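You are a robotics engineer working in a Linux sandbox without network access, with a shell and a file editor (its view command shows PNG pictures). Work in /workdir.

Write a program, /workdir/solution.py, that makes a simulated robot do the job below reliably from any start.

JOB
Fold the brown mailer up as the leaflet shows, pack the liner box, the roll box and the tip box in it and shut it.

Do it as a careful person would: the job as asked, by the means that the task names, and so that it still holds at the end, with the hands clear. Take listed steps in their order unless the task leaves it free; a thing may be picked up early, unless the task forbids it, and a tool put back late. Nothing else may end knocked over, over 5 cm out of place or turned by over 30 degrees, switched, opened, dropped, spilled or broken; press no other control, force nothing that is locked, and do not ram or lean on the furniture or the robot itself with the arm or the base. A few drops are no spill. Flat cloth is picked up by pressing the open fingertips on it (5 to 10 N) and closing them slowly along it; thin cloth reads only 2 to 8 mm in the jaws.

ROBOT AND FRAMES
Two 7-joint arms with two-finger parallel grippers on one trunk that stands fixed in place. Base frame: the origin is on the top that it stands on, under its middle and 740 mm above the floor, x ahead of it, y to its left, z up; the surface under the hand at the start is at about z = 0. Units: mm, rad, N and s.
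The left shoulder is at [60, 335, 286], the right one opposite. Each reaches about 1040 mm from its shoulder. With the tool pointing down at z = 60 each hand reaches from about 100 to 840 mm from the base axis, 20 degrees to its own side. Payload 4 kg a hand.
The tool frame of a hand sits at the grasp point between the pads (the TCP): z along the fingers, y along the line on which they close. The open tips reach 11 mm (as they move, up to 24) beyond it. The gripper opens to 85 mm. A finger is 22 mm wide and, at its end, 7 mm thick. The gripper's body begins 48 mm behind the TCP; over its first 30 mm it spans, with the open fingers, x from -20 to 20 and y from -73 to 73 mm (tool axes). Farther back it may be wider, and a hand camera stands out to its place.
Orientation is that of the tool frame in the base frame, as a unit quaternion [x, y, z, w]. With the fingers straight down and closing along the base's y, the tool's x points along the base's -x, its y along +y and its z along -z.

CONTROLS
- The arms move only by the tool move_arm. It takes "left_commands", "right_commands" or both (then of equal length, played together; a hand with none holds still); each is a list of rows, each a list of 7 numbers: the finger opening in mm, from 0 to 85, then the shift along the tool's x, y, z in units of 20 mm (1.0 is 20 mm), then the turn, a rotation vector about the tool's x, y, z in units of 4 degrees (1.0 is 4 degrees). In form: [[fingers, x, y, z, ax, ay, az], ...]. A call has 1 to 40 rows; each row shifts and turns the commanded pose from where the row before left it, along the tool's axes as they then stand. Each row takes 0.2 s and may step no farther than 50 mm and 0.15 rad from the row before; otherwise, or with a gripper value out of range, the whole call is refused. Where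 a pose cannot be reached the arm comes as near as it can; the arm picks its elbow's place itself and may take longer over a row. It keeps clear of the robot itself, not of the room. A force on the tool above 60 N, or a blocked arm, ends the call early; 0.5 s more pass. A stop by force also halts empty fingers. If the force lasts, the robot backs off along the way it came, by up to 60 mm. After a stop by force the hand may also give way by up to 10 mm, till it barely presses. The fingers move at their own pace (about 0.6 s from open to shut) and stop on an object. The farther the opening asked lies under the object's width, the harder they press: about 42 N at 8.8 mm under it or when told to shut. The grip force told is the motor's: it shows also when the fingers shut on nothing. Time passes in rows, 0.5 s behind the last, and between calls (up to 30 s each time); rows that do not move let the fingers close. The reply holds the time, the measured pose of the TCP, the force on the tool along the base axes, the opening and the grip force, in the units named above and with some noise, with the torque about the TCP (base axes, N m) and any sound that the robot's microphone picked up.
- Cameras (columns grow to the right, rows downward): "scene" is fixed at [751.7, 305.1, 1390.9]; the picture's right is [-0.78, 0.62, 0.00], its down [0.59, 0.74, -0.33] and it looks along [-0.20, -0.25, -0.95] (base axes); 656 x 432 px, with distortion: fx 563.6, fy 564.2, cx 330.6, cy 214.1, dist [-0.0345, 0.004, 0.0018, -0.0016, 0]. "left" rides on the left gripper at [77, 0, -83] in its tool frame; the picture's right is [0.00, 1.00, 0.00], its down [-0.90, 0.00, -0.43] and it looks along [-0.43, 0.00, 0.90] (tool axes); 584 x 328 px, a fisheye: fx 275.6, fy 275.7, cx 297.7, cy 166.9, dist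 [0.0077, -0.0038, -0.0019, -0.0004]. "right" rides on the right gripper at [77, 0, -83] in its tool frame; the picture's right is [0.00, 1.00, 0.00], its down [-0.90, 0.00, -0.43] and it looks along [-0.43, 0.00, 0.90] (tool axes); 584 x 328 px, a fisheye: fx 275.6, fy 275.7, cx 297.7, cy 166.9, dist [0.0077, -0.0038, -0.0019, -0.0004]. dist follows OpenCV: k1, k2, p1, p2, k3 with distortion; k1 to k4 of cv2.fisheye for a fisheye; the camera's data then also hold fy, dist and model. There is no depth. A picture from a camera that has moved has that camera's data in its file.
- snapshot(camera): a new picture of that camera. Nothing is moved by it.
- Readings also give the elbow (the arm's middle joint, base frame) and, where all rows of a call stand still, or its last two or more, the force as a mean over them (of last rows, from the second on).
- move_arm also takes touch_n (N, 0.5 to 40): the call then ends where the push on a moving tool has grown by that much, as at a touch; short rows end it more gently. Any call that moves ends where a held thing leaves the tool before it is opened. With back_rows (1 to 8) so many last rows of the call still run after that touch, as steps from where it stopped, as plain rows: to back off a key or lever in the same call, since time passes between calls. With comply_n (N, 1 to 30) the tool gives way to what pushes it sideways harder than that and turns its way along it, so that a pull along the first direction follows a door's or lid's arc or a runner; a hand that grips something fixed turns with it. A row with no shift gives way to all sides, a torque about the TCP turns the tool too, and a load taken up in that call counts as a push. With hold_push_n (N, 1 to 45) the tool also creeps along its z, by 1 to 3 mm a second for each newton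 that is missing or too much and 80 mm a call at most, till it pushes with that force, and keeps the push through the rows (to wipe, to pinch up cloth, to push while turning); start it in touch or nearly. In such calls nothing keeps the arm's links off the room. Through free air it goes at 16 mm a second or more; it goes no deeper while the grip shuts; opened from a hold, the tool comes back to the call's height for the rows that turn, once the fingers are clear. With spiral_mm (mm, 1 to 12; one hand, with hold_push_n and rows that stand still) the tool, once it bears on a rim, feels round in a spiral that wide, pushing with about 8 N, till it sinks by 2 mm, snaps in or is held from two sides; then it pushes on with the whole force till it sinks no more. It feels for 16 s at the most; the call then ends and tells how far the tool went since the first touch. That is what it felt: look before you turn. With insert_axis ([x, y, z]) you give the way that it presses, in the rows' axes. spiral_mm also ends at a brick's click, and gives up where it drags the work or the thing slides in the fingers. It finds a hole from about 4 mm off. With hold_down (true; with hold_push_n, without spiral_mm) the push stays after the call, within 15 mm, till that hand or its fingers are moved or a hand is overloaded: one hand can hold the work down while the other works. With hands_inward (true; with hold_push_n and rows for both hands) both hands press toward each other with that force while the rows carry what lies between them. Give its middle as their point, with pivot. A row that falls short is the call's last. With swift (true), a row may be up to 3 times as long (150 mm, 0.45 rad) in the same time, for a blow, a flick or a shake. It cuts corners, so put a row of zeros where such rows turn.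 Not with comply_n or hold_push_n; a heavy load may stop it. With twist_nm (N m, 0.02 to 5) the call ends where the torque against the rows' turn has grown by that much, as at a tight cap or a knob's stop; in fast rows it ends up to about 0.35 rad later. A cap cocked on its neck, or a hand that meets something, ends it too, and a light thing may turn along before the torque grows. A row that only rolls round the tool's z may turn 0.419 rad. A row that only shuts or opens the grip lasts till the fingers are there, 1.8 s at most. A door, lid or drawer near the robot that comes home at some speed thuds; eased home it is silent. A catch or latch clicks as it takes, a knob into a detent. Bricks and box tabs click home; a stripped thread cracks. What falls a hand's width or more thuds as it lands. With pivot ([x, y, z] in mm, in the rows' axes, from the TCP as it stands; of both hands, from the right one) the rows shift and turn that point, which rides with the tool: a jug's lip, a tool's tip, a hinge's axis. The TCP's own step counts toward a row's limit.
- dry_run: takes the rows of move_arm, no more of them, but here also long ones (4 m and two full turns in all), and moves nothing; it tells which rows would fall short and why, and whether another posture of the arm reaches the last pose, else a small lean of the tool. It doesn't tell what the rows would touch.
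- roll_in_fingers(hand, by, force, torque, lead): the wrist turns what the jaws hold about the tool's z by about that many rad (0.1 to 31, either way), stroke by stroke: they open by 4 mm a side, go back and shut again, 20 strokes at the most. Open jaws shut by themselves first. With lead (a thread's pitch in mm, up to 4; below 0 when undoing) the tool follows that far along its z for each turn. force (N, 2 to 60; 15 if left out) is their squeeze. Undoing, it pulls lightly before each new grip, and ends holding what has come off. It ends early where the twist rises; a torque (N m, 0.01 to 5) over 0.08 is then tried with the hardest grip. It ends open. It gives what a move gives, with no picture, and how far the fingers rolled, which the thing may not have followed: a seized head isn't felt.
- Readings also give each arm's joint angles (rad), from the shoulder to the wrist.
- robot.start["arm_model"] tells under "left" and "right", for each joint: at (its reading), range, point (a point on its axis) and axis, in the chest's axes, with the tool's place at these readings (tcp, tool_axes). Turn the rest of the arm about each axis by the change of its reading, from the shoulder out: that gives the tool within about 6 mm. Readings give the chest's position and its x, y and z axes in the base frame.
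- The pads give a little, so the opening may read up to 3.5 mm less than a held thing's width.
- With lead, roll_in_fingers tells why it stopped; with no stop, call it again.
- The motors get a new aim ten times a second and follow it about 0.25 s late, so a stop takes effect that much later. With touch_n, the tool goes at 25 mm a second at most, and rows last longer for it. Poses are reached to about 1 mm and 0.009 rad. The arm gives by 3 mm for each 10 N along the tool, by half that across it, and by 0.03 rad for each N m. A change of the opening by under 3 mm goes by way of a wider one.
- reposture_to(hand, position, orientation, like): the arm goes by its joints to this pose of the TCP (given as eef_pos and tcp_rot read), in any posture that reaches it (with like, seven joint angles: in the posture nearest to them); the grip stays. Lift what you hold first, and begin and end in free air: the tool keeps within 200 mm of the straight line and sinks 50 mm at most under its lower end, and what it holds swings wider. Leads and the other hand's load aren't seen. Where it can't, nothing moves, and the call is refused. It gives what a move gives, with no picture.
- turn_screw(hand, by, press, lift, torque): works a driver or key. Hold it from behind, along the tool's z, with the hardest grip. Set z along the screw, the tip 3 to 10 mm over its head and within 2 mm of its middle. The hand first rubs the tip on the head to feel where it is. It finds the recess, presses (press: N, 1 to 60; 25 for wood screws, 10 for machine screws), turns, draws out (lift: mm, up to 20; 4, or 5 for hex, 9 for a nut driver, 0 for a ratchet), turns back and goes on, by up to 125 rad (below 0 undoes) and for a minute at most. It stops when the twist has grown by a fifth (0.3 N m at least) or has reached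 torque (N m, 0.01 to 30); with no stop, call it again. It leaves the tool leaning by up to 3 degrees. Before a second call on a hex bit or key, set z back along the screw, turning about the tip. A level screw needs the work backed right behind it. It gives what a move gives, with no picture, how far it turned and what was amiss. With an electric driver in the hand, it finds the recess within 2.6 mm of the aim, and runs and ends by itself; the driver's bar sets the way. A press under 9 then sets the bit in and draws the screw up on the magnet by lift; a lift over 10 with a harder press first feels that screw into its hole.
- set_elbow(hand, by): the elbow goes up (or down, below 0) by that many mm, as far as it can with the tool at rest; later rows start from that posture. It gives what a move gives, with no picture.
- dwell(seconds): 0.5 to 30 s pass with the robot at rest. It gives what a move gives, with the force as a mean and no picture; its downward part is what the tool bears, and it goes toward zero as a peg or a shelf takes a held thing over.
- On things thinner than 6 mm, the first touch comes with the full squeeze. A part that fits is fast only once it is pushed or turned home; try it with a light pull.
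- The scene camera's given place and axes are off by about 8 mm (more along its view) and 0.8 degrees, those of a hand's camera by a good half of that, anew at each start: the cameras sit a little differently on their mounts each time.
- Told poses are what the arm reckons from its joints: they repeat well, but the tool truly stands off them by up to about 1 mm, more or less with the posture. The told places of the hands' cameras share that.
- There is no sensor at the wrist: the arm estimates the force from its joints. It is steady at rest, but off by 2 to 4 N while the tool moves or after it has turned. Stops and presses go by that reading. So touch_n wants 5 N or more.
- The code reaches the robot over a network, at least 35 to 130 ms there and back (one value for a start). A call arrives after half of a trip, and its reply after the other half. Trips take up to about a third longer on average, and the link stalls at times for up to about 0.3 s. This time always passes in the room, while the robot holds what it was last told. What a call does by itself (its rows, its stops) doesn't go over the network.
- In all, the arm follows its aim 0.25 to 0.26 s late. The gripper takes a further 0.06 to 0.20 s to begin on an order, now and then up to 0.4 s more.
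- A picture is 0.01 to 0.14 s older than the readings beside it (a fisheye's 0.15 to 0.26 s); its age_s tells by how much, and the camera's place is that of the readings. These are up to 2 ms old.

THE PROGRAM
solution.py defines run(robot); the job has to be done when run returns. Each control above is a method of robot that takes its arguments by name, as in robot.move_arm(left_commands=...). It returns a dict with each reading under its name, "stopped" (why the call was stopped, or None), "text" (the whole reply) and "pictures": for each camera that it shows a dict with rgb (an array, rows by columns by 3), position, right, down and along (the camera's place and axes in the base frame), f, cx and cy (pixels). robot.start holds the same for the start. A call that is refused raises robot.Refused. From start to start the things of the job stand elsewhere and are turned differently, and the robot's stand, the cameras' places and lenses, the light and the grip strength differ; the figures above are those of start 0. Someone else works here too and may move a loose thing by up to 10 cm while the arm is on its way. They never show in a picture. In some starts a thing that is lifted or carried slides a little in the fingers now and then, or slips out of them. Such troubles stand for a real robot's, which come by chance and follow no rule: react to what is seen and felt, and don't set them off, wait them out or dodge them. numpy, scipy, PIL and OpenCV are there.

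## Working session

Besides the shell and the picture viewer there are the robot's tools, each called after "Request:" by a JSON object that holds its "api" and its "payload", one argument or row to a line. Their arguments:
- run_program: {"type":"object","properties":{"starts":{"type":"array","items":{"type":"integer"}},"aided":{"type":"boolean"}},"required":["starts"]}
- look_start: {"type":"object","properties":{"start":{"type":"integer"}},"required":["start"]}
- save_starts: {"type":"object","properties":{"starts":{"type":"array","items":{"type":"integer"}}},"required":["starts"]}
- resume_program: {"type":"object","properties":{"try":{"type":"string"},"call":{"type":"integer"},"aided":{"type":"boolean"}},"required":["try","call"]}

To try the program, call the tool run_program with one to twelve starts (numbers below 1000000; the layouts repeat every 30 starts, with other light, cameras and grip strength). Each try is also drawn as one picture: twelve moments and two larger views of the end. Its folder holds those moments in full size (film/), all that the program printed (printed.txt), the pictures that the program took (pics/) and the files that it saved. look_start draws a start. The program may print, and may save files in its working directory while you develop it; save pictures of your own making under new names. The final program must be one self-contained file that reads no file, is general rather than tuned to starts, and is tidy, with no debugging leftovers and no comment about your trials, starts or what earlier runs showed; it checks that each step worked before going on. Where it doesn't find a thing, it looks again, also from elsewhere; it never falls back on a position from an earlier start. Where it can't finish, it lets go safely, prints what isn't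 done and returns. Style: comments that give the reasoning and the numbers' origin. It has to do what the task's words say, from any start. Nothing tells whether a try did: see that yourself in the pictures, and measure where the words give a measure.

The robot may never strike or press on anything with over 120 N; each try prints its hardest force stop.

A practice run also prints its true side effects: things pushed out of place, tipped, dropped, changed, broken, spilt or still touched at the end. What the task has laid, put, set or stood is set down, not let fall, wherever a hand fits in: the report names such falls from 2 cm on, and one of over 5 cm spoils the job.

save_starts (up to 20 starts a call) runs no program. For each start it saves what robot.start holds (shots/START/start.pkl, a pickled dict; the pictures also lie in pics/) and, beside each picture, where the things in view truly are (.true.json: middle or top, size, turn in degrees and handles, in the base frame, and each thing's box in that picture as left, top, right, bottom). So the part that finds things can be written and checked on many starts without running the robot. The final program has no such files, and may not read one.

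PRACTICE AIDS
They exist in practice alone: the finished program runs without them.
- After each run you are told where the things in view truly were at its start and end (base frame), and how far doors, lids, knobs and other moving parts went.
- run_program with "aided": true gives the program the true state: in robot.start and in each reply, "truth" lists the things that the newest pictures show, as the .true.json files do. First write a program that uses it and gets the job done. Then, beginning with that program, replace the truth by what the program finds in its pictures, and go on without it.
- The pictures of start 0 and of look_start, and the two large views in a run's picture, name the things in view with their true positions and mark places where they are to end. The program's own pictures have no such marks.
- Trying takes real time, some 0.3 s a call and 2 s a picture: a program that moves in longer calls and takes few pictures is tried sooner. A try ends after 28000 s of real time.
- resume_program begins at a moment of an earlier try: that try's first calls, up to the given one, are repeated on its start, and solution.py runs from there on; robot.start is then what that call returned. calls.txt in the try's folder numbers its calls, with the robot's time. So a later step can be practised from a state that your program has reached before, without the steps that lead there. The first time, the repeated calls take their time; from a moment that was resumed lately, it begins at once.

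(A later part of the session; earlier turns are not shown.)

```bash
cd /workdir && cat src/7_folds.py src/8_job.py
```

```text
# --------------------------------------------------------------- the folds
#
# A crease springs back to about 0.63 of how far it was bent (less 7 degrees),
# and most of that set comes within 10 s.  So a fold that has to stand at 90 is
# bent to about 150 and held there.  A flat panel gives no hold from above: a
# fingertip is pressed against its edge, and friction carries the edge up while
# the other hand keeps the blank from sliding.

SET_TIME = 10


def feel_edge(arms, hand, inward, overhang=.3):
    """From 6 above the table beside a panel, feel for the table and then for the panel's edge.  Gives the tip there.

    Beyond the table's edge the tip goes to height `overhang` instead.
    """
    if arms.feel(hand, 0, 0, -10):
        arms.go(hand, arms.pose(hand).shifted(0, 0, .3))
    else:
        arms.go(hand, arms.pose(hand).shifted(0, 0, overhang - arms.pose(hand).tip[2]))
    if not arms.feel(hand, *(23 * vec(*inward))):
        raise Trouble("felt no card's edge")
    return arms.pose(hand).tip


def hold_base(arms, hand, x, y, R):
    """Press the base on the table with 40 N, which resists some 20 N of sideways push."""
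    arms.travel({hand: tip_over(x, y, 6, R)}, 130)
    arms.press(hand, 40)


def fold_front(bench, attempt):
    """The left hand raises the front wall, beside its thumb notch; the right one leans out of its way."""
    arms = bench.arms
    edge = vec(0, -130, 0)

    def at(angle, radius, tilt=15, off=-1.5):
        """The finger's side at that radius from the crease, the wall standing at that angle."""
        y = edge[1] + WALL - radius * cosd(angle) + off * sind(angle)
        z = edge[2] + HALF_CARD + radius * sind(angle) + off * cosd(angle)
        return tip_at((-30, y, z), lean(0, -tilt, 90), 0, (11, 0, 0))

    arms.travel({'right': tip_over(-10, 12, 6, lean(10, 42, 180)), 'left': at(0, 80, 0).shifted(0, 0, 6)}, 120)
    arms.press('right', 40)
    if bench.mailer.angles['front'] < 20:
        edge = feel_edge(arms, 'left', (0, 1, 0)) + (0, 11, 0)
        # Aimed 11 inside the edge, the arm's give presses on it with some 13 N; the blank creeps a little.
        arms.go('left', *[at(0, 60, 0, -1.2)] * 3, step=3)
        creep = arms.tip('left')[1] + 10 - edge[1]
        arms.go('left', *[at(angle, 60 + angle / 60, 0, -1.2) for angle in range(4, 61, 8)])
        # Let go, the wall rests at about 28 degrees, and the finger gets under it.
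        arms.go('left', at(60, 80, 0), at(40, 90, 8), at(8, 85), step=15)
        edge[1] += creep
    arms.go('left', at(20, 58), *[at(angle, 55) for angle in range(30, 155, 12)], *[at(155, 55)] * 3, step=15)
    arms.wait(SET_TIME)
    arms.go('left', *[at(angle, 55) for angle in range(145, 50, -12)], at(60, 100), step=20)
    arms.let_go('right')
    arms.go('right', arms.pose('right').shifted(0, 20, 55))


def fold_back(bench, attempt):
    """The right hand lifts the lid by the far edge of its wing, bends it up from below, and then gets behind the back wall."""
    arms = bench.arms
    # The wing's far edge, near its crease, and that edge's normal.
    corner, normal = vec(103, 232.7, 0), vec(.316, .949, 0)
    square = upright(heading(normal))

    def at(x, y, z, to_x, to_y):
        return tip_at((x, y, z), lean(to_x, to_y, 90), 0, (-11, 0, 0))

    def under_wing(angle, radius, tilt):
        """Polar about the back wall's crease.  The lean outward lets the tuck flap pass the gripper's links."""
        return at(110, HALF_WIDTH + radius * cosd(angle), HALF_CARD + radius * sind(angle), 27, tilt)

    def on_wall(angle, radius=55, tilt=32):
        return at(45, HALF_WIDTH + radius * cosd(angle) + HALF_CARD * sind(angle),
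                  HALF_CARD + radius * sind(angle) - HALF_CARD * cosd(angle), 10, tilt)

    elevation = bench.mailer.angles['back'] + bench.mailer.angles['lid']
    flat, behind = elevation < 5, at(110, 270, 60, 27, 20)
    start = tip_at(corner + 9 * normal + (0, 0, 6), square, 0, (-11, 0, 0)) if flat else behind.shifted(90, 0, 0)
    arms.travel({'left': tip_over(45, -20, 6, lean(-10, -15, -90)), 'right': start}, 130 if flat else 300)
    arms.press('left', 40)
    if flat:
        # A lid that overhangs the table droops a little.
        edge = feel_edge(arms, 'right', -normal, (-3, .3, -7)[attempt % 3]) - 11 * normal

        def lifting(angle, preload=8):
            arm = turn((1, 0, 0), angle) @ (vec(0, 102.6, -1.2) - preload * normal)
            return tip_at(edge - (0, 102.6, -1.2) + arm, square, 0, (-11, 0, 0))

        arms.go('right', *[lifting(0)] * 3, step=3)
        arms.go('right', *[lifting(angle) for angle in range(4, 53, 6)])
        arms.go('right', lifting(52, -10), at(110, 248, 45, 14, 12), step=15)
    if elevation < 35:
        arc = [under_wing(*place) for place in ((6, 170, 22), (15, 165, 24), (28, 158, 27), (40, 152, 27), (52, 146, 25),
                                                (65, 142, 22), (78, 140, 18), (90, 140, 15), (100, 140, 15))]
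        arms.go('right', at(110, 248, 14, 27, 22), *arc, *arc[-1:] * 8, step=15)
        # Let go, the wall rests at about 35 degrees.  A tip that slid sideways instead would catch in the wing's crease.
        arms.go('right', *arc[7:2:-1], behind, step=25)
    arms.go('right', at(45, 260, 30, 14, 20), at(45, 180, 26, 12, 28), on_wall(24, 62), on_wall(36, 60),
            on_wall(48, 58), on_wall(62), step=15)
    arms.go('right', *map(on_wall, (76, 88, 100, 112, 124, 136, 147, 160, 160, 160)), step=15)
    arms.wait(SET_TIME)
    away = on_wall(75).shifted(0, 90, 30)
    arms.go('right', *map(on_wall, range(150, 70, -12)), away, away.shifted(170, 50, 30), step=20)
    arms.let_go('left')


# An ear's lower edge runs 2 mm over the flat side wall and jams on it if the
# wall it hangs on is tipped.  So the finger pushes low at first, leaning away.
# Per step: the ear's angle, the contact's distance from its crease and height, the hand's lean outward and to +Y.
EAR_STROKES = {
    'back ear': ((0, 50, 20, 31, -7), (25, 50, 23, 28, -7), (50, 47, 28, 22, -9), (80, 44, 30, 15, -9),
                 (110, 42, 30, 12, -7), (135, 42, 30, 10, -7), (155, 42, 30, 10, -10)),
    'front ear': ((0, 48, 12, -9, -13), (25, 48, 15, -3, -13), (50, 46, 24, 4, -10), (80, 42, 28, 10, -3),
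                  (110, 42, 28, 12, 2), (135, 42, 28, 12, 4), (153, 42, 28, 12, 5)),
}


def fold_ears(bench, side):
    """Swing both ears of one side in, while the other hand holds the base."""
    arms, hand = bench.arms, HAND[side]
    hold_base(arms, OTHER[hand], -side * 37, 0, lean(-side, 0, -90))
    for ear, end in (('back ear', 1), ('front ear', -1)):
        if bench.mailer.angles[ear, side] > 70:
            continue
        # At the back the hand comes in under the wing, with its camera outward.
        azimuth = 90 - 90 * side if end > 0 else -90
        x, y, z, to_x, to_y = (146, 112, 22, 32, -10) if end > 0 else (140, -114, 11, -10, -13)
        behind = tip_at((side * x, y, z), lean(side * to_x, to_y, azimuth))
        stroke = []
        for angle, radius, height, to_x, to_y in EAR_STROKES[ear]:
            R = turn((1, 0, 0), end * (89 if angle < 30 else 87)) @ turn((0, 1, 0), -side * angle)
            point = vec(side * 95, end * HALF_WIDTH, HALF_CARD) + R @ (side * radius, end * height, -HALF_CARD)
            stroke.append(tip_against(point, -R[:, 2], lean(side * to_x, to_y, azimuth)))
        arms.travel({hand: behind.shifted(side * 45, 0, 10) if end > 0 else behind}, 110)
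        arms.go(hand, behind, behind.shifted(0, -end * 21, 0), *stroke[:3], step=10)
        arms.go(hand, *stroke[3:], stroke[-1], step=15)
        arms.wait(SET_TIME)
        arms.go(hand, *stroke[5:2:-1], stroke[3].shifted(side * 25, 0, 0), stroke[3].shifted(side * 45, 0, 70), step=25)
    if bench.mailer.angles['inner wall', side] < 14:
        crease_inner_wall(arms, side)
    arms.let_go(OTHER[hand])


def side_finger(side, x, z, tilt, gap=0):
    """The back of the inner fingertip at (x, z), across the middle of a side wall, the hand leaning outward by `tilt`."""
    return tip_at((side * x, -6, z), lean(side * tilt, 0, -90), gap, (0, side * (gap / 2 + 7), 0))


def crease_inner_wall(arms, side):
    """Bend an inner wall up to 60 degrees; it then rests at about 28, with room for a finger under it.

    The side has to lie flat on the table for this, or the crease 7 mm farther in gives way instead.
    """
    hand = HAND[side]

    def at(x, z):
        """The finger's flat side at (x, z): its back would ride up on the card.  The camera points away from the leaflet."""
        return tip_at((side * x, -6, z), upright(90 + 90 * side), 0, (11, 0, 0))

    def lifting(angle, radius=65):
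        """The crease is 73 inside the felt edge; 8 of preload make some 14 N."""
        return at(side * x - 11 - 73 + radius * cosd(angle) + 1.2 * sind(angle),
                  z + HALF_CARD + radius * sind(angle) - 1.2 * cosd(angle))

    # The hand turns out here, where its camera clears the other hand.
    arms.travel({hand: side_finger(side, 225, 90, 0)}, 110)
    arms.travel({hand: at(256, 6)}, 110)
    x, _, z = feel_edge(arms, hand, (-side, 0, 0), .8)
    arms.go(hand, *[lifting(0)] * 3, step=3)
    arms.go(hand, *map(lifting, range(4, 69, 8)))
    arms.go(hand, lifting(68, 85), at(235, 90), step=15)


def square_walls(bench, side):
    """Push the lid, with the back wall, and then the front wall upright.

    A side wall only rolls over the ears if these stand at 86 degrees or more.
    Creases keep any angle within some 7 degrees of their rest, and a lid bent
    forward once no longer weighs the back wall down.
    """
    arms, hand = bench.arms, HAND[side]

    def behind_lid(y, z):
        return tip_at((side * 70, y, z), upright(-90), 0, (11, 0, 0))

    def about_foot(angle):
        return behind_lid(HALF_WIDTH + 215 * cosd(angle), 215 * sind(angle))

    def about_rim(angle):
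        return behind_lid(56.5 + 150 * cosd(angle) + HALF_CARD * sind(angle), RIM + 150 * sind(angle))

    def before_wall(y, z=50):
        return tip_at((side * 75, y, z), lean(side * 8, -3, -90), 0, (-11, 0, 0))

    # The holding hand leans out of the lid's way.
    hold_base(arms, OTHER[hand], -side * 37, -3, lean(-side, -17, -90))
    arms.travel({hand: about_foot(33).shifted(side * 150, 0, 0)}, 300)
    arms.go(hand, about_foot(33))
    arms.go(hand, *map(about_foot, range(39, 82, 7)), *map(about_rim, (90, 100, 108, 116, 116)), step=15)
    above = about_rim(65).shifted(0, 0, 70)
    arms.go(hand, *map(about_rim, (100, 85, 65)), above, above.shifted(side * 130, -100, 0))
    arms.travel({hand: before_wall(-100)}, 110)
    arms.go(hand, before_wall(-60), before_wall(-60), before_wall(-80), step=10)
    arms.go(hand, before_wall(-80, 150), before_wall(-80, 150).shifted(side * 140, 0, 0))
    arms.let_go(OTHER[hand])
    bench.mailer.angles.update(front=89, back=88, lid=2)


# How a side stands that was rolled in but is not held by its tabs.
SPRUNG_BACK = {'outer wall': 50, 'wall top': 20, 'inner wall': 72}


def fold_side(bench, side):
    """Raise a side wall and roll it in over the ears till its tabs click."""
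    arms, hand = bench.arms, HAND[side]

    def at(x, z, tilt, gap=0):
        return side_finger(side, x, z, tilt, gap)

    def pads(outer, inner):
        """The two pads' tips at these (x, z)."""
        span, (x, z) = vec(*outer) - inner, (vec(*outer) + inner) / 2
        return tip_at((side * x, -6, z), lean(-side * heading(span), 0, -90), float(norm(span)))

    def on_outer_wall(angle, radius, tilt=35):
        return at(HALF_LENGTH + radius * cosd(angle), HALF_CARD + radius * sind(angle), tilt)

    def astride(y, z, tilt, gap):
        return tip_at((side * 95, y, z), lean(0, -tilt, -90), gap)

    angles = bench.mailer.angles
    if angles['wall top', side] + angles['inner wall', side] < 55:
        # Get under the inner wall and raise the outer wall by it.
        arms.travel({hand: at(260, 30, 12)}, 110)
        arms.go(hand, at(258, 10, 15), at(230, 12, 15), at(215, 24, 20), at(200, 36, 24), at(186, 48, 28),
                on_outer_wall(38, 100, 32), on_outer_wall(50, 100), on_outer_wall(62, 100), on_outer_wall(74, 102),
                on_outer_wall(85, 105), step=15)
        # The inner finger stays on the inner wall while the outer one opens down behind the outer wall ...
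        arms.go(hand, *[at(107, 106, 35, gap) for gap in (10, 20, 30, 40, 50, 60, 70, 70, 70)])
        arms.go(hand, at(90, 110, 35, 70), at(72, 110, 35, 70), pads((117, 65), (60, 105)), pads((112, 58), (53, 92)), step=10)
    else:
        # A side that has sprung back from a roll is gathered from outside, with one finger on each wall.
        gather = [pads((x, z), (x - 45, z + 32)) for x, z in ((215, 48), (150, 52), (134, 50), (120, 57), (106, 58))]
        arms.travel({hand: gather[0]}, 150)
        arms.go(hand, *gather[1:], step=10)
    angles.update({(name, side): angle for name, angle in SPRUNG_BACK.items()})
    # ... and then sweeps the inner wall down against it.
    arms.go(hand, *(pads(outer, inner) for outer, inner in (
        ((107, 52), (49, 79)), ((104, 46), (49, 66)), ((102, 42), (53, 55)), ((101, 38), (60, 45)),
        ((101, 35), (69, 38)), *[((100.5, 33), (78, 33))] * 2)))
    # The wall's top is still aslant.  The hand leans along the wall, loosely so as not to drag it,
    # then pinches the inner wall upright over its slots and presses the top down with its knuckles.
    clicks = arms.clicks
    try:
        arms.go(hand, astride(4, 31, 10, 19), *[astride(15, 28, 20, gap) for gap in (19, 15, 11, 7, 7, 7)],
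                astride(19, 18, 20, 7))
        arms.push(hand, 44)
        if arms.clicks < clicks + 2:
            arms.push(hand, 44)
        if arms.clicks < clicks + 2:
            # The arm's give makes 3 mm some 10 N more, still under the robot's limit of 60.
            arms.go(hand, *[arms.pose(hand).shifted(0, 0, -3)] * 6)
    finally:
        if arms.clicks > clicks:
            latched = {(name, side): 90 for name in (*SPRUNG_BACK, 'front ear', 'back ear')} | {'front': 90, 'back': 90}
            angles.update(latched)
            bench.mailer.fixed.update(latched)
    if arms.clicks == clicks:
        raise Trouble('the side wall did not click')
    leave_wall(arms, side)


def hold_wall(arms):
    """The left hand pinches the finished left wall and presses the mailer on the table by it."""
    def astride(z, gap):
        return tip_at((-94.7, -22, z), lean(0, -22, -90), gap)

    arms.travel({'left': astride(85, 28).shifted(0, -10, 0)}, 130)
    arms.go('left', astride(48, 28), *[astride(48, 3)] * 3, step=15)
    arms.press('left', 20)


def leave_wall(arms, side):
    arms.let_go(HAND[side], 30)
    arms.withdraw(HAND[side], 125)


# With the walls up, the lid's place is given by its elevation: 0 when shut, 90 upright.

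def on_lid(elevation, along):
    """(y, z) in the lid's middle plane, that far from its crease."""
    return vec(HALF_WIDTH, RIM) + along * vec(-cosd(elevation), sind(elevation))


def on_tuck(elevation, fold, along):
    """(y, z) in the tuck flap's middle plane, that far from its crease, with the flap folded by that angle."""
    return on_lid(elevation, LID_LENGTH) + along * vec(-cosd(elevation - fold), sind(elevation - fold))


def tuck_grip(side, R, elevation, fold, gap, back=0):
    """The fingers over the tuck flap from its free edge, their tips 16 short of its crease.

    `R` gives the tool's axes as they would be on an upright flap.
    """
    y, z = on_tuck(elevation, fold, 16 + back)
    R = turn((1, 0, 0), 90 - elevation + fold) @ R
    return Pose(vec(side * 32, y - .5, z) - 24 * R[:, 2], R, gap)


def grip_tuck(arms, side, R):
    """Pinch the tuck flap with the lid leaning back at 103 degrees, which leaves room for the other hand."""
    hand = HAND[side]
    arms.travel({hand: tuck_grip(side, R, 103, 0, 85, 70)}, 300)
    arms.go(hand, *[tuck_grip(side, R, 103, 0, gap) for gap in (85, 60, 40, 20, 8, 0, 0)])
    if arms.gap(hand) < 1.2:
        raise Trouble('missed the tuck flap')


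# Per step: the wing's angle and the hand's lean outward and to +Y.
WING_STROKE = ((-25, 22, 22), (0, 22, 22), (20, 22, 18), (45, 22, 10), (70, 22, 2), (95, 22, -4),
               (120, 20, -9), (140, 16, -12), (160, 10, -13))


def fold_wing(bench, side):
    """Fold one wing in.  The lid's crease is the weaker, so the other hand holds the lid and presses the mailer down by it."""
    arms, hand = bench.arms, HAND[side]
    camera_outward = upright(90 + 90 * side)
    grip_tuck(arms, -side, camera_outward)
    arms.press(OTHER[hand], 16, (0, cosd(103), -sind(103)))
    outward, inside = vec(side, 0, 0), vec(0, -sind(103), -cosd(103))
    stroke = []
    for angle, to_x, to_y in WING_STROKE:
        normal = outward * sind(angle) - inside * cosd(angle)
        point = vec(side * 87, *on_lid(103, 60)) + 45 * (outward * cosd(angle) + inside * sind(angle))
        stroke.append(tip_against(point + HALF_CARD * normal, normal, lean(side * to_x, to_y, -90)))
    beside = stroke[0].shifted(side * 75, 0, 0)
    arms.travel({hand: beside.shifted(0, -130, 0)}, 160)
    arms.go(hand, beside, stroke[0])
    arms.go(hand, *stroke[1:4], step=10)
    arms.go(hand, *stroke[4:], stroke[-1], step=12)
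    arms.wait(SET_TIME)
    arms.go(hand, *stroke[7:3:-1], stroke[4].shifted(side * 25, 0, 0), stroke[4].shifted(side * 70, -50, 30), step=20)
    arms.let_go(OTHER[hand], 40)
    arms.go(OTHER[hand], tuck_grip(-side, camera_outward, 103, 0, 40, 75))


def fold_tuck(bench, attempt):
    """Bend the tuck flap forward with the right hand, the lid giving way backward; the left holds the side wall."""
    arms = bench.arms
    # With its camera outward the wrist would run out of turn; with it inward the hand leans away from the other one.
    R = lean(12, 0, 180)

    def grip(elevation, fold, gap=0, back=0):
        return tuck_grip(1, R, elevation, fold, gap, back)

    hold_wall(arms)
    grip_tuck(arms, 1, R)
    arms.go('right', grip(105, 12), grip(110, 25), grip(116, 38), grip(122, 52), grip(128, 68), grip(133, 84),
            grip(135, 100), grip(135, 100), step=10)
    arms.wait(SET_TIME)
    arms.go('right', grip(130, 85), grip(118, 70), grip(104, 58), step=15)
    arms.go('right', *[grip(104, 58, gap) for gap in (10, 25, 40)], grip(104, 58, 40, 70), step=20)
    leave_wall(arms, -1)


def reopen_lid(bench):
    """Push a lid whose flap has missed the box back by the flap's edge, so that its crease will again bear against a finger."""
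    arms, angles = bench.arms, bench.mailer.angles

    def at(elevation, ahead=0):
        """The flap's edge on the finger's flat side, 25 above the tip."""
        y, z = on_tuck(elevation, angles['tuck'], TUCK_LENGTH)
        return tip_at((50, y - ahead, z), lean(12, -12, -105), 0, (-11, 0, -25))

    arms.travel({'right': at(90 - angles['lid'], 18)}, 270)
    arms.go('right', *map(at, np.linspace(90 - angles['lid'], 115, 10)), step=15)
    arms.wait(SET_TIME)
    arms.go('right', at(100), at(85), at(85, 40), step=20)


def shut_lid(bench, attempt):
    """Bring the lid down between the open fingers: one on the lid, one bending the tuck flap in behind the front wall."""
    arms = bench.arms

    def outside(elevation):
        return HALF_CARD * vec(sind(elevation), cosd(elevation))

    def pushing(elevation, short, slope, gap):
        """The rear pad on the lid, that far short of the tuck's crease, the pads' line rising toward it at `slope`."""
        pad = on_lid(elevation, LID_LENGTH - short) + outside(elevation)
        return tip_at((38, *(pad - gap / 2 * vec(cosd(slope), sind(slope)))), lean(0, -slope, 180), gap)

    def bending(elevation, fold, short, along):
        """The same, with the front pad on the tuck flap."""
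        span = (on_lid(elevation, LID_LENGTH - short) + outside(elevation)
                - on_tuck(elevation, fold, along) - outside(elevation - fold))
        return pushing(elevation, short, heading(span), float(norm(span)))

    # The left hand holds the mailer by the outer edge of its wall's top, out of the lid's way.
    arms.travel({'left': tip_at((-103, -35, 82), lean(-22, -3, 180))}, 130)
    arms.press('left', 25)
    if bench.mailer.angles['lid'] > 20 and bench.mailer.angles['tuck'] < 75:
        reopen_lid(bench)
    start = pushing(112, 12, -15, 85)
    arms.travel({'right': start.shifted(0, 0, 80)}, 270)
    arms.go('right', start)
    arms.go('right', pushing(100, 16, -15, 85), pushing(85, 20, -15, 85), pushing(70, 20, -15, 85),
            pushing(55, 18, -22, 85), pushing(46, 15, -25, 80), *[pushing(46, 15, -25, 58)] * 2, step=15)
    # The flap clears the front wall when bent to 106 degrees or more; from 113 on it brushes the wings.
    arms.go('right', bending(45, 55, 15, 48), bending(44, 70, 22, 48), bending(42, 85, 32, 48), bending(40, 100, 40, 47),
            *[bending(38, 115, 46, 46)] * 2, step=6)
    # The lid lags 3 degrees behind the pad.  The front pad moves up the flap, and lets go when that is 20 deep in the box.
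    # The opening stays exactly as it is: the gripper would make any small change by way of a wider one.
    entry = bending(33, 115, 46, 46), bending(28, 115, 49, 42), bending(24, 114, 51, 36), bending(20, 112, 52, 30)
    arms.go('right', *(pose.opened(arms.aim['right'].gap) for pose in entry), step=4)
    arms.go('right', pushing(17, 50, 5, 62), pushing(12, 45, -8, 70), pushing(7, 40, -10, 70), step=4)
    arms.go('right', pushing(2, 40, -10, 70), pushing(-1, 40, -10, 70), step=3)
    # Only friction holds the lid shut; resting here lets its crease relax.
    arms.wait(SET_TIME)
    arms.go('right', pushing(-1, 40, -10, 70).shifted(0, 0, 40), step=10)
    arms.let_go('left')


# ------------------------------------------------------------------ the job

def recover(bench):
    """Let go of everything gently: a box is set down where it is, a pinch opened, the hold on the mailer ended last."""
    arms = bench.arms
    for hand in sorted(HANDS, key=lambda hand: hand in arms.pressing):
        try:
            if hand in arms.held:
                arms.feel(hand, 0, 0, -arms.tip(hand)[2], newtons=5)
                arms.go(hand, *[arms.pose(hand).opened(arms.held.pop(hand) + 8)] * 3)
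            elif arms.gap(hand) > 1.2:
                # Card that springs back would wedge between fingers that are only half open.
                arms.let_go(hand, 30 if hand in arms.pressing else 85)
            elif hand in arms.pressing:
                arms.let_go(hand)
            spot = arms.aim[hand].tip * (1, 1, 0)
            if leeway(spot) < 10:
                # Close beside a post, the robot will go neither up nor down.
                away = spot - nearest_post(spot)
                arms.go(hand, arms.frame.into(arms.aim[hand].shifted(*(40 * away / norm(away)))))
            if arms.tip(hand)[2] < 280:
                arms.withdraw(hand, 130, least=70)
        except Trouble as trouble:
            print(f'While letting go: {trouble}')


def until(bench, what, step, done, tries=4):
    """Do a step, and again if `done` then finds that it did not work."""
    def guarded(action, *arguments):
        try:
            return action(*arguments)
        except Trouble as trouble:
            print(f'{what}: {trouble}')
            recover(bench)
            return None

    for attempt in range(tries):
        guarded(step, attempt)
        worked = guarded(done)
        if worked or worked is None and done():
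            return
    raise GiveUp(f'{what}: no success in {tries} tries')


def fold_until(bench, what, step, folds, least):
    """Fold till the pictures show the angles in `least`; `folds` is as for Bench.watch."""
    def done():
        bench.watch(folds)
        return all(bench.mailer.angles[name] >= angle for name, angle in least.items())

    until(bench, what, step, done)


def place_blank(bench):
    """Clear the blank's way of boxes, and slide and turn it to the workplace."""
    mailer = bench.mailer
    bench.arms.unwind()
    if not bench.survey(BOXES, blank=True):
        raise GiveUp('could not find the blank and all three boxes')
    # The table surely lies under the arms' feet, the blank's base and the boxes, and so between them.
    bench.footholds = [shoulder + 45 * vec(cosd(a), sind(a), 0) for shoulder in SHOULDER.values() for a in range(0, 360, 45)]
    bench.footholds += [vec(-40, 0, 0), *flat_outlines(mailer.frame)[0], *(frame.origin for frame in bench.boxes.values())]

    def in_the_way(direction):
        room = swept_room(slide_path(mailer.frame, direction))
        return [name for name, frame in bench.boxes.items() if np.any(Plan.cover([box_corners(name, frame)[:4]]) & room)]

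    direction = min((1, -1), key=lambda d: 70 * len(in_the_way(d)) + d * (WORKPLACE.yaw - mailer.frame.yaw) % 360)

    def step(attempt):
        bench.locate(BOXES)
        path = slide_path(mailer.frame, direction)
        if not in_the_way(direction):
            return slide_blank(bench, path)
        for name in in_the_way(direction):
            park(bench, name, cv2.dilate(swept_room(path), disc(2)))

    def done():
        views = bench.watch()
        seen = {name: bench.agreed_box(name, views) for name in BOXES}
        bench.boxes.update({name: frame for name, frame in seen.items() if frame})
        return norm(mailer.frame.origin - WORKPLACE.origin) < 15 and abs(wrap(mailer.frame.yaw - WORKPLACE.yaw)) < 4

    until(bench, 'Turning the blank', step, done, tries=14)


def raise_front(bench):
    ears = {('front ear', side): (-20, -40, 8) for side in HAND}
    fold_until(bench, 'Front wall', lambda attempt: fold_front(bench, attempt), {'front': (86, 0, 104), **ears}, {'front': 68})


def raise_back(bench):
    folds = {'back': (78, 0, 96), 'lid': (-28, -48, 40), **{('back ear', side): (-16, -40, 8) for side in HAND}}
    fold_until(bench, 'Back wall', lambda attempt: fold_back(bench, attempt), folds, {'back': 62})


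def swing_ears(bench):
    for side in HAND:
        ears, wall = [('back ear', side), ('front ear', side)], ('inner wall', side)
        fold_until(bench, 'Ears', lambda attempt: fold_ears(bench, side),
                   {**dict.fromkeys(ears, (87, -32, 96)), wall: (26, 0, 48)}, {**dict.fromkeys(ears, 70), wall: 14})


def roll_sides(bench):
    """The left wall, held by the base; then the right one, held by the left wall, as the hands would meet inside."""
    arms, mailer = bench.arms, bench.mailer

    def left_wall(attempt):
        if mailer.angles['lid'] < -12 or min(mailer.angles['front'], mailer.angles['back']) < 83:
            square_walls(bench, -1)
        # Turned and leaning so, the holding hand keeps 20 from the other one's open fingers and 7 from the card.
        hold_base(arms, 'right', 29, -9, lean(13, -4, -60))
        fold_side(bench, -1)
        arms.let_go('right')

    def right_wall(attempt):
        hold_wall(arms)
        fold_side(bench, 1)
        leave_wall(arms, -1)

    for side, step in ((-1, left_wall), (1, right_wall)):
        def done():
            loose = [name for name in SPRUNG_BACK if (name, side) not in mailer.fixed]
            folds = {(name, side): (mailer.angles[name, side], 0, SPRUNG_BACK[name] + 16) for name in loose}
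            bench.watch({'lid': (mailer.angles['lid'], -32, 24), **folds})
            return not loose

        until(bench, f'The {HAND[side]} side wall', step, done)


def pack_boxes(bench):
    arms, mailer = bench.arms, bench.mailer

    def within(frame):
        return all(np.abs(mailer.frame.into(frame.origin)[:2]) < (72, 40))

    for name, (_, _, z, *_) in PLACES.items():
        def inside(views):
            return [misfit for view in views for misfit, frame in find_box(name, view, mailer.mounts[view.camera], z)
                    if within(frame)]

        def done():
            hands = [min(HANDS, key=lambda hand: norm(arms.aim[hand].p - mailer.frame.origin))]
            misfits = inside(bench.watch(hands=hands)) or inside(bench.look_from(*LOOKOUTS[2], hands))
            # A box that shows only in part, as after a slip, counts as packed if it is nowhere on the table.
            return bool(misfits) and (min(misfits) < 6 or not bench.survey([name]) or within(bench.boxes[name]))

        until(bench, f'Packing the {name}', lambda attempt: pack(bench, name), done, tries=7)
    bench.watch()


def fold_wings(bench):
    for side in HAND:
        fold_until(bench, 'Wings', lambda attempt: fold_wing(bench, side),
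                   {('wing', side): (94, -8, 104), 'lid': (-8, -32, 24)}, {('wing', side): 80})


def bend_tuck(bench):
    fold_until(bench, 'Tuck flap', lambda attempt: fold_tuck(bench, attempt),
               {'tuck': (58, 0, 80), 'lid': (-10, -32, 24)}, {'tuck': 35})


def close_lid(bench):
    fold_until(bench, 'Lid', lambda attempt: shut_lid(bench, attempt),
               {'lid': (90, 0, 90), 'tuck': (90, 10, 106)}, {'lid': 85})


STEPS = (('turn the blank', place_blank), ('raise the front wall', raise_front), ('raise the back wall', raise_back),
         ('fold the ears in', swing_ears), ('roll the side walls in', roll_sides), ('pack the boxes', pack_boxes),
         ('fold the wings', fold_wings), ('fold the tuck flap', bend_tuck), ('shut the lid', close_lid))


def run(robot):
    bench = Bench(robot)
    for number, (_, step) in enumerate(STEPS):
        try:
            step(bench)
        except (GiveUp, Trouble) as reason:
            recover(bench)
            print(f'Stopped: {reason}.  Not done: ' + ', '.join(name for name, _ in STEPS[number:]) + '.')
            return
    print('The mailer is folded, packed and shut.')
```

```bash
cd /workdir && cat src/4_arms.py src/5_look.py
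```

```text
# -------------------------------------------------------------------- moving

# The last joint stops where the camera points back at the arm's own elbow, so
# each hand turns only within the full circle that begins at this azimuth.
AZIMUTH_FROM = {'right': -130, 'left': -230}
# By the arm model, the wrist lies 310 behind the TCP and keeps 243 to 735 from the shoulder.
WRIST = 310
REACH = (260, 718)


def attitude(R, hand):
    """Base-frame tool axes as (tipping, azimuth), the azimuth within that wrist's own circle."""
    tip = tipping(-R[:, 2])
    azimuth = heading(Rotation.from_rotvec(-tip).apply(R[:, 0]))
    return tip, (azimuth - AZIMUTH_FROM[hand]) % 360 + AZIMUTH_FROM[hand]


def wrist_turn(pose, hand):
    """About how far the last joint is from the middle of its range at this base-frame pose."""
    return abs(attitude(pose.R, hand)[1] - heading(pose.p - SHOULDER[hand]))


def within_wrist(hand, point, azimuth):
    """The azimuth nearest to this one that leaves the last joint (175 either way) some room at that place."""
    middle = heading(point - SHOULDER[hand]) + (15 if hand == 'right' else -15)
    return float(np.clip(azimuth, middle - 155, middle + 155))


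def outside_of(hand, wrist):
    """The level direction across an arm, away from the robot's middle."""
    return turn((0, 0, 1), heading(wrist - SHOULDER[hand]))[:, 1] * np.sign(SHOULDER[hand][1])


def posture(model, chest, hand, pose):
    """Joint angles for a base-frame pose, by the arm's model, with the elbow up and swung 17 degrees outward."""
    side = 1 if hand == 'right' else -1

    def misses(joints):
        R, shift, places = np.eye(3), chest, []
        for angle, at, point, axis in zip(joints, model['at'], np.array(model['point']), np.array(model['axis'])):
            places.append(R @ point + shift)
            step = turn(axis / norm(axis), np.degrees(angle - at))
            R, shift = R @ step, R @ (point - step @ point) + shift
        elbow, wrist = places[3] - SHOULDER[hand], places[5] - SHOULDER[hand]
        return [*(R @ model['tcp'] + shift - pose.p) / 300,
                *Rotation.from_matrix(pose.R.T @ R @ np.transpose(model['tool_axes'])).as_rotvec(),
                elbow @ outside_of(hand, places[5]) / norm(np.cross(elbow, wrist / norm(wrist))) - sind(17)]

    toward = np.radians(heading(pose.p - SHOULDER[hand]))
    last = side * (np.radians(attitude(pose.R, hand)[1]) - toward) - .3
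    return least_squares(misses, [side * toward - .5, .5, -.7, 1.6, .25, 1.2, last], max_nfev=20).x.tolist()


def reaching(hand, point, azimuth, gap=0):
    """The base-frame pose with the tips at `point`, leaning no more than the arm needs, and that lean."""
    outward = vec(*point) - SHOULDER[hand]
    across = turn((0, 0, 1), heading(outward))[:, 1]
    for angle in sorted(range(-30, 31), key=abs):
        pose = tip_at(point, turn(across, angle) @ upright(azimuth), gap)
        if REACH[0] < norm(pose.p - WRIST * pose.R[:, 2] - SHOULDER[hand]) < REACH[1]:
            break
    return pose, abs(angle)


def eased(hand, pose):
    """A base-frame pose, tipped about its fingertips as far as it takes to keep the wrist 252 to 726 from the shoulder."""
    wrist = pose.p - WRIST * pose.R[:, 2] - SHOULDER[hand]
    missing = np.clip(norm(wrist), 252, 726) - norm(wrist)
    if not missing:
        return pose
    axis = np.cross(wrist / norm(wrist), pose.R[:, 2])
    angle = np.clip(np.degrees(missing / WRIST / norm(axis)), -25, 15)
    return tip_at(pose.tip, turn(axis / norm(axis), angle) @ pose.R, pose.gap)


def rows_between(a, b, count):
    """`count` equal move_arm rows that lead from one pose to the other."""
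    rotvec = Rotation.from_matrix(a.R.T @ b.R).as_rotvec() / count
    rows, R = [], a.R
    for i in range(1, count + 1):
        gap = np.clip(a.gap + (b.gap - a.gap) * i / count, 0, 85)
        rows.append([float(n) for n in (gap, *(R.T @ (b.p - a.p) / count / 20), *(np.degrees(rotvec) / 4))])
        R = R @ Rotation.from_rotvec(rotvec).as_matrix()
    return rows


class Arms:
    """Moves the hands through poses given in the working frame, `self.frame`."""

    def __init__(self, robot):
        self.robot, self.reply, self.frame = robot, robot.start, BASE
        self.aim = {hand: self.measured(hand, self.gap(hand)) for hand in HANDS}
        self.held = {}
        self.pressing = set()
        self.clicks = 0

    def gap(self, hand):
        return float(np.clip(self.reply[hand + '_finger_gap'], 0, 85))

    def measured(self, hand, gap):
        R = Rotation.from_quat(self.reply[hand + '_tcp_rot']).as_matrix()
        return Pose(vec(*self.reply[hand + '_eef_pos']), R, gap)

    def rebase(self, hand):
        """Rows are relative: take up the measured pose wherever the robot has changed its own aim."""
        self.aim[hand] = self.measured(hand, self.aim[hand].gap)

    def pose(self, hand):
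        return self.frame.into(self.aim[hand])

    def tip(self, hand):
        return self.frame.into(self.measured(hand, self.gap(hand))).tip

    def call(self, control, **arguments):
        try:
            reply = getattr(self.robot, control)(**arguments)
        except self.robot.Refused as refusal:
            raise Trouble(f'{control} was refused: {refusal}')
        if control != 'snapshot':
            self.reply = reply
        self.clicks += reply['text'].count('click')
        return reply

    def view(self, camera):
        return View(camera, self.call('snapshot', camera=camera)['pictures'][camera])

    def wait(self, seconds):
        self.call('dwell', seconds=seconds)

    def move(self, paths, step=40, **options):
        """Play {hand: poses} together, at most `step` mm a row.  Tells whether a touch ended it."""
        length = max(map(len, paths.values()))
        goals = [{hand: eased(hand, self.frame.out(path[min(i, len(path) - 1)])) for hand, path in paths.items()}
                 for i in range(length)]
        for _ in range(6):
            rows, owner, aim = {hand: [] for hand in paths}, [], self.aim
            for i, goal in enumerate(goals):
                count = max(1, *(int(np.ceil(max(norm(goal[hand].p - aim[hand].p) / step,
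                                                 Rotation.from_matrix(aim[hand].R.T @ goal[hand].R).magnitude() / .135)))
                                 for hand in paths))
                for hand in paths:
                    rows[hand] += rows_between(aim[hand], goal[hand], count)
                owner, aim = owner + [i] * count, goal
            self.aim.update(aim)
            row = self.play(rows, options)
            if row is None or 'touch_n' in options and 'as much as was asked' in self.reply['text']:
                return row is not None
            if 'held thing' not in self.reply['text']:
                raise Trouble(self.reply['stopped'])
            # The grip's watch also fires when card merely slides off the fingers: go on from there.
            goals = goals[owner[row]:]
        raise Trouble('the move was stopped again and again')

    def play(self, rows, options):
        """Send rows, 40 to a call.  Gives the index of the row at which the robot stopped, if it did."""
        total = len(next(iter(rows.values())))
        for first in range(0, total, 40):
            reply = self.call('move_arm', **{hand + '_commands': part[first:first + 40] for hand, part in rows.items()},
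                              **options)
            short = [float(mm) for mm in re.findall(r'short by ([\d.]+) mm', reply['text'])]
            lost = [hand for hand, width in self.held.items() if self.gap(hand) < width - 4.5]
            if reply['stopped'] or max(short, default=0) > 3 or lost:
                for hand in HANDS:
                    self.rebase(hand)
                if lost:
                    self.held.clear()
                    raise Trouble('the box slipped out of the fingers')
                if not reply['stopped']:
                    raise Trouble('a pose was out of reach')
                row = re.search(r'stopped in row (\d+)', reply['text'])
                return min(first + int(row.group(1)) - 1, total - 1) if row else first
        return None

    def go(self, hand, *poses, step=40, **options):
        return self.move({hand: poses}, step, **options)

    def can_reach(self, paths):
        """Whether the robot says that it can follow {hand: poses}, which also keeps it clear of itself."""
        rows = {}
        for hand, path in paths.items():
            poses = [self.aim[hand], *(eased(hand, self.frame.out(pose)) for pose in path)]
            poses += poses[-1:] * (max(map(len, paths.values())) - len(path))
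            rows[hand + '_commands'] = [rows_between(a, b, 1)[0] for a, b in zip(poses, poses[1:])]
        try:
            return 'every row is in reach' in self.robot.dry_run(**rows)['text']
        except self.robot.Refused:
            return False

    def between(self, hand, a, b):
        """Poses from a on to b, the wrist turning the way round that its last joint allows."""
        (tip_a, from_a), (tip_b, to_b) = (attitude(self.frame.R @ pose.R, hand) for pose in (a, b))
        return [Pose(a.p + (b.p - a.p) * u, self.frame.R.T @ tilted(tip_a + (tip_b - tip_a) * u, from_a + (to_b - from_a) * u),
                     a.gap + (b.gap - a.gap) * u)
                for u in np.linspace(0, 1, 2 + int(abs(to_b - from_a) // 45))[1:]]

    def swing(self, hand, azimuth):
        """Turn the hand on the spot, by the joints, as near to that base-frame azimuth as the wrist gets here.

        Turned by rows, the arm shares the turn among all joints, and the elbow drifts into their limits.
        """
        now, start = self.aim[hand], self.robot.start
        pose = Pose(now.p, upright(within_wrist(hand, now.p, attitude(upright(azimuth), hand)[1])), now.gap)
        try:
            self.call('reposture_to', hand=hand, position=pose.p.tolist(),
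                      orientation=Rotation.from_matrix(pose.R).as_quat().tolist(),
                      like=posture(start['arm_model'][hand], vec(*start['chest position']), hand, pose))
        except Trouble:
            return
        self.aim[hand] = pose
        if self.reply['stopped']:
            self.rebase(hand)
            raise Trouble(self.reply['stopped'])

    def lift_elbow(self, hand):
        """Long moves by rows let the elbow sink inward, toward the robot's mast: bring it back up."""
        pose = self.aim[hand]
        sink = (SHOULDER[hand] - self.reply[hand + '_elbow']) @ outside_of(hand, pose.p - WRIST * pose.R[:, 2])
        if sink > 50:
            self.call('set_elbow', hand=hand, by=100)

    def face(self, poses, height):
        """Get ready to travel to these poses: rise to `height` and make any large turn there."""
        for hand, pose in poses.items():
            azimuth = attitude(self.frame.R @ pose.R, hand)[1]
            if abs(azimuth - attitude(self.aim[hand].R, hand)[1]) > 60:
                if self.aim[hand].p[2] < height:
                    self.go(hand, self.pose(hand).raised(height))
                self.swing(hand, azimuth)

    def route(self, poses, height):
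        """Ways for one or both hands to their poses, with the TCP at `height` or more in between, as {hand: poses}.

        The robot does not keep its hands apart, so each first moves out to its
        own side, there goes forward or back, and only then comes in.
        """
        def to_side(at, y):
            """Sideways to y; a hand that would pass the robot's mast on the way first moves 210 ahead of it."""
            passes = abs(y - at.p[1]) > 40 and min(at.p[1], y) < 120 and max(at.p[1], y) > -120
            ahead = at.shifted(max(0, 210 - at.p[0]) * passes, 0, 0)
            return [self.frame.into(stop) for stop in (at, ahead, ahead.shifted(0, y - at.p[1], 0))]

        legs = {}
        for hand, pose in poses.items():
            start, end = self.aim[hand].raised(height), self.frame.out(pose).raised(height)
            y = (max if hand == 'left' else min)(start.p[1], end.p[1])
            out, back = to_side(start, y), to_side(end, y)[::-1]
            legs[hand] = out, self.between(hand, out[-1], back[0]), [*back[1:], pose]
        longest = max(len(across) for _, across, _ in legs.values())
        return {hand: out + across + across[-1:] * (longest - len(across)) + back for hand, (out, across, back) in legs.items()}

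    def travel(self, poses, height):
        self.face(poses, height)
        self.move(self.route(poses, height))

    def unwind(self):
        """Lift both hands and turn their cameras forward; a wrist may start at either end of its range."""
        paths = {}
        for side, hand in HAND.items():
            pose = self.pose(hand).raised(330)
            forearm = heading(pose.p - WRIST * pose.R[:, 2] - self.reply[hand + '_elbow'])
            rough = forearm + side * np.degrees(self.reply[hand + '_joint angles'][6])
            azimuth = rough + wrap(attitude(pose.R, hand)[1] - rough)
            paths[hand] = [pose] + [Pose(pose.p, upright(a), 0) for a in np.linspace(azimuth, 0, 5)[1:]]
        self.move(paths)

    def feel(self, hand, *by, newtons=6):
        """Move slowly by that much or until the tool touches something.  Tells whether it did."""
        return self.go(hand, self.pose(hand).shifted(*by), step=3, touch_n=newtons)

    def push(self, hand, newtons, direction=(0, 0, -1)):
        """Advance till the tool pushes with that force, and keep it up."""
        pose = self.pose(hand)
        self.go(hand, *[pose] * 8, hold_push_n=newtons, hold_down=True,
                insert_axis=[float(n) for n in pose.R.T @ direction])
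        self.rebase(hand)

    def press(self, hand, newtons, direction=(0, 0, -1)):
        """Hold the mailer down for the other hand."""
        self.pressing.add(hand)
        self.push(hand, newtons, direction)
        if -vec(*self.reply[hand + '_contact_force']) @ self.frame.R @ direction < newtons / 2:
            raise Trouble('found nothing to press on')

    def let_go(self, hand, gap=None):
        """End a push, by opening or else by lifting.  The robot's aim lay deeper than the tool stood."""
        pose = self.pose(hand)
        if gap:
            self.go(hand, *[pose.opened(gap)] * 3)
        else:
            self.go(hand, pose.shifted(0, 0, 18))
        self.pressing.discard(hand)
        self.rebase(hand)

    def withdraw(self, hand, height, least=0):
        """Back the hand out along its fingers till their tips are at `height`, by `least` mm at the least."""
        pose = self.pose(hand)
        distance = np.clip((pose.tip[2] - height) / min(pose.R[2, 2], -.5), least, 150)
        self.go(hand, pose.shifted(*(-distance * pose.R[:, 2])), step=20)
        self.rebase(hand)


# ------------------------------------------------------- looking and sliding

# Here both arms reach every fold, and the base stays on the shallowest table.
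WORKPLACE = Frame(335, 0, -90)
# Middle of the smallest circle round the blank: turned about it, the blank sweeps the least room.
PIVOT = vec(0, 52, 0)
# Pairs of opposite inside corners of the outline, each with the way out of it.
# Two shut fingertips that stand in such a pair cage the blank.
CAGES = (((124, 134.5, 1, 0), (-124, 134.5, -1, 0)),
         ((161.5, -68.5, .7, -.7), (-161.5, 68.5, -.7, .7)),
         ((161.5, 68.5, .7, .7), (-161.5, -68.5, -.7, -.7)))
# Where fingertips stand on the table beside the blank to lift its walls.
FINGER_ROOM = (rectangle(240, 280, -30, 20), rectangle(-280, -240, -30, 20), rectangle(-50, -10, -160, -125))
# Middle of the two hands (x, y) and their cameras' azimuth.  The first three
# cover the table and show each camera the blank from opposite sides.
LOOKOUTS = ((325, 0, 180), (480, 0, 0), (260, 0, 0), (450, -200, 150), (330, 150, 30), (300, -250, 30))


class Bench:
    """Knows where the mailer and the boxes are, and looks for them."""

    def __init__(self, robot):
        self.arms, self.mailer = Arms(robot), Mailer()
        self.boxes = {}
        self.footholds = []

    def look_from(self, x, y, azimuth, hands=HANDS):
        """Pictures from 400 above the table; the tips clear the upright lid (251) and the leaflet (265)."""
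        arms = self.arms
        arms.frame = BASE
        azimuths = {hand: attitude(arms.aim[hand].R, hand)[1] for hand in hands}
        # A leaning hand straightens as it rises, or its wrist would be overbent.
        arms.move({hand: [arms.aim[hand]._replace(R=upright(azimuths[hand])).raised(314)] for hand in hands})
        places = {hand: vec(x, y - side * 140, 290) for side, hand in HAND.items() if hand in hands}
        arms.move(arms.route({hand: tip_at(place, upright(within_wrist(hand, place, azimuths[hand])))
                              for hand, place in places.items()}, 314))
        for hand in hands:
            arms.swing(hand, azimuth if hand == 'right' else -azimuth)
        return [arms.view(hand) for hand in hands]

    def survey(self, names, blank=False):
        """Look for these boxes, and the flat blank if asked, from more and more places.  Tells whether all were found."""
        views = []
        for number, lookout in enumerate(LOOKOUTS):
            views += self.look_from(*lookout)
            if number < 2:
                continue
            if blank:
                self.mailer.frame = find_blank(views)
                if self.mailer.frame is None or self.mailer.fit(views, calibrate=True) < .7:
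                    continue
            found = {name: self.agreed_box(name, views) for name in names}
            if None not in found.values():
                self.boxes.update(found)
                return True
            if number == 2:
                views.append(self.arms.view('scene'))
        return False

    def locate(self, names):
        missing = [name for name in names if name not in self.boxes]
        if missing and not self.survey(missing):
            raise GiveUp('could not find the ' + ' and the '.join(missing))

    def agreed_box(self, name, views):
        """The box's frame, if two views agree on it: the leaflet's drawings and things on the floor shift between views."""
        seen = [(misfit, frame, i) for i, view in enumerate(views)
                for misfit, frame in find_box(name, view, self.mailer.mounts[view.camera])]
        for misfit, frame, i in sorted(seen, key=lambda candidate: candidate[0]):
            if misfit < 6 and any(j != i and other_misfit < 12 and norm(other.origin - frame.origin) < 20
                                  for other_misfit, other, j in seen):
                return frame
        return None

    def watch(self, folds=None, hands=HANDS):
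        """Locate the mailer and measure its folds.

        `folds` gives, for those just worked on, the angle that is expected and
        the range to try.  Leaves the working frame on the mailer.
        """
        mailer, folds = self.mailer, folds or {}
        mailer.angles.update({name: angles[0] for name, angles in folds.items()})
        before = mailer.frame, dict(mailer.angles)
        free = [name for name in PANELS if name in folds or mailer.angles[name] and name not in mailer.fixed]
        views = []
        for lookout in LOOKOUTS[:2]:
            views += self.look_from(*lookout, hands)
            for anew in (False, True):
                mailer.frame, mailer.angles = before[0], dict(before[1])
                if anew:
                    mailer.search(views)
                    if not any(mailer.angles.values()):
                        mailer.frame = find_blank(views) or mailer.frame
                for name in [*folds] * 2:
                    mailer.scan(views, name, *folds[name][1:])
                if mailer.fit(views, free) > .6:
                    self.arms.frame = mailer.frame
                    return views
        raise GiveUp('the mailer is not where it was, or not in the shape that it should have')


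def slide_path(frame, direction):
    """Frames that take the blank to the workplace: straight to the turning place, then round in that direction."""
    angle = wrap(WORKPLACE.yaw - frame.yaw)
    if abs(angle) > 60:
        angle = direction * (direction * angle % 360)
    start, end = frame.out(PIVOT), WORKPLACE.out(PIVOT)
    steps = [(point, frame.yaw) for point in np.linspace(start, end, 2 + int(norm(end - start) / 16))]
    steps += [(end, yaw) for yaw in frame.yaw + np.linspace(0, angle, 2 + int(abs(angle) / 5))[1:]]
    return [Frame(*(point - turn((0, 0, 1), yaw) @ PIVOT)[:2], yaw) for point, yaw in steps]


def swept_room(path):
    """The table that the blank and the fingertips need on that path, with 15 to spare except where it sets out."""
    outlines = [outline for frame in path[min(2, len(path) - 1):] for outline in flat_outlines(frame)]
    outlines += [WORKPLACE.out([(x, y, 0) for x, y in room]) for room in FINGER_ROOM]
    return cv2.dilate(Plan.cover(outlines), disc(3)) | Plan.cover(flat_outlines(path[0]) + flat_outlines(path[1]))


def cage_pose(hand, frame, corner, flip, out=0, z=-1.8):
    """A fingertip in that corner of the blank, or `out` mm out of it, and the hand's lean.

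    It is aimed 1.8 below the table top, since it climbs onto the card unless it
    bears on the table a little.  The camera points inward unless flipped.
    """
    x, y, out_x, out_y = corner
    point = frame.out((x + out * out_x, y + out * out_y, z))
    pose, angle = reaching(hand, point, frame.yaw + 180 * ((x > 0) != flip))
    return tip_over(*point, pose.R), angle


def cage_strokes(path, boxes):
    """Ways to cage the blank as (frames of the path that it serves for, {hand: (corner, flip)}), best first."""
    strokes = []
    for rank, corners in enumerate(CAGES):
        for pair, flips in itertools.product((corners, corners[::-1]), itertools.product((False, True), repeat=2)):
            grips, count, worst = dict(zip(HANDS, zip(pair, flips))), 0, 0
            tips = [cage_pose(hand, path[0], *grips[hand], out=18)[0].tip for hand in HANDS]
            if any(np.all(np.abs(frame.into(tip)[:2]) < vec(*BOXES[name]) / 2 + 18)
                   for tip in tips for name, frame in boxes.items()):
                continue
            for frame in path:
                poses, leans = zip(*(cage_pose(hand, frame, *grips[hand]) for hand in HANDS))
                crossed = poses[0].p[1] < poses[1].p[1] - 25
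                if crossed or max(leans) > 9 or any(wrist_turn(pose, hand) > 160 or norm(pose.p[:2]) < 140
                                                    for hand, pose in zip(HANDS, poses)):
                    break
                count, worst = count + 1, max(worst, *leans)
            if count > 1:
                # Beyond the table's edge, 435 ahead at the least, the card may sag and pass under a fingertip.
                ahead = max(cage_pose(hand, path[count - 1], *grips[hand])[0].p[0] for hand in HANDS)
                doubt = 12 * (ahead > 425 and count < 12)
                merit = count + 20 * (count == len(path)) - worst - 6 * (rank > 0) - 2 * sum(flips) - doubt
                strokes.append((merit, path[:count], grips))
    return [stroke[1:] for stroke in sorted(strokes, key=lambda stroke: -stroke[0])]


def slide_blank(bench, path):
    """One stroke along the path, as far as one cage serves."""
    arms = bench.arms
    arms.frame = BASE
    for frames, grips in cage_strokes(path, bench.boxes):
        def poses(frame, *places):
            return {hand: [cage_pose(hand, frame, *grips[hand], out, z)[0] for out, z in places] for hand in HANDS}

        start = {hand: path[0] for hand, path in poses(frames[0], (18, 10)).items()}
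        stroke = {hand: [cage_pose(hand, frame, *grips[hand])[0] for frame in frames] for hand in HANDS}
        arms.face(start, 200)
        if arms.can_reach({hand: way + stroke[hand][::4] for hand, way in arms.route(start, 200).items()}):
            break
    else:
        raise GiveUp('the blank lies where the hands cannot cage it')
    arms.travel(start, 200)
    arms.move(poses(frames[0], (18, .3), (0, .3), (0, -1.8)), step=8)
    arms.move(stroke)
    bench.mailer.frame = frames[-1]
    arms.move(poses(frames[-1], (2, .3), (10, .3), (10, 40)), step=15)
```

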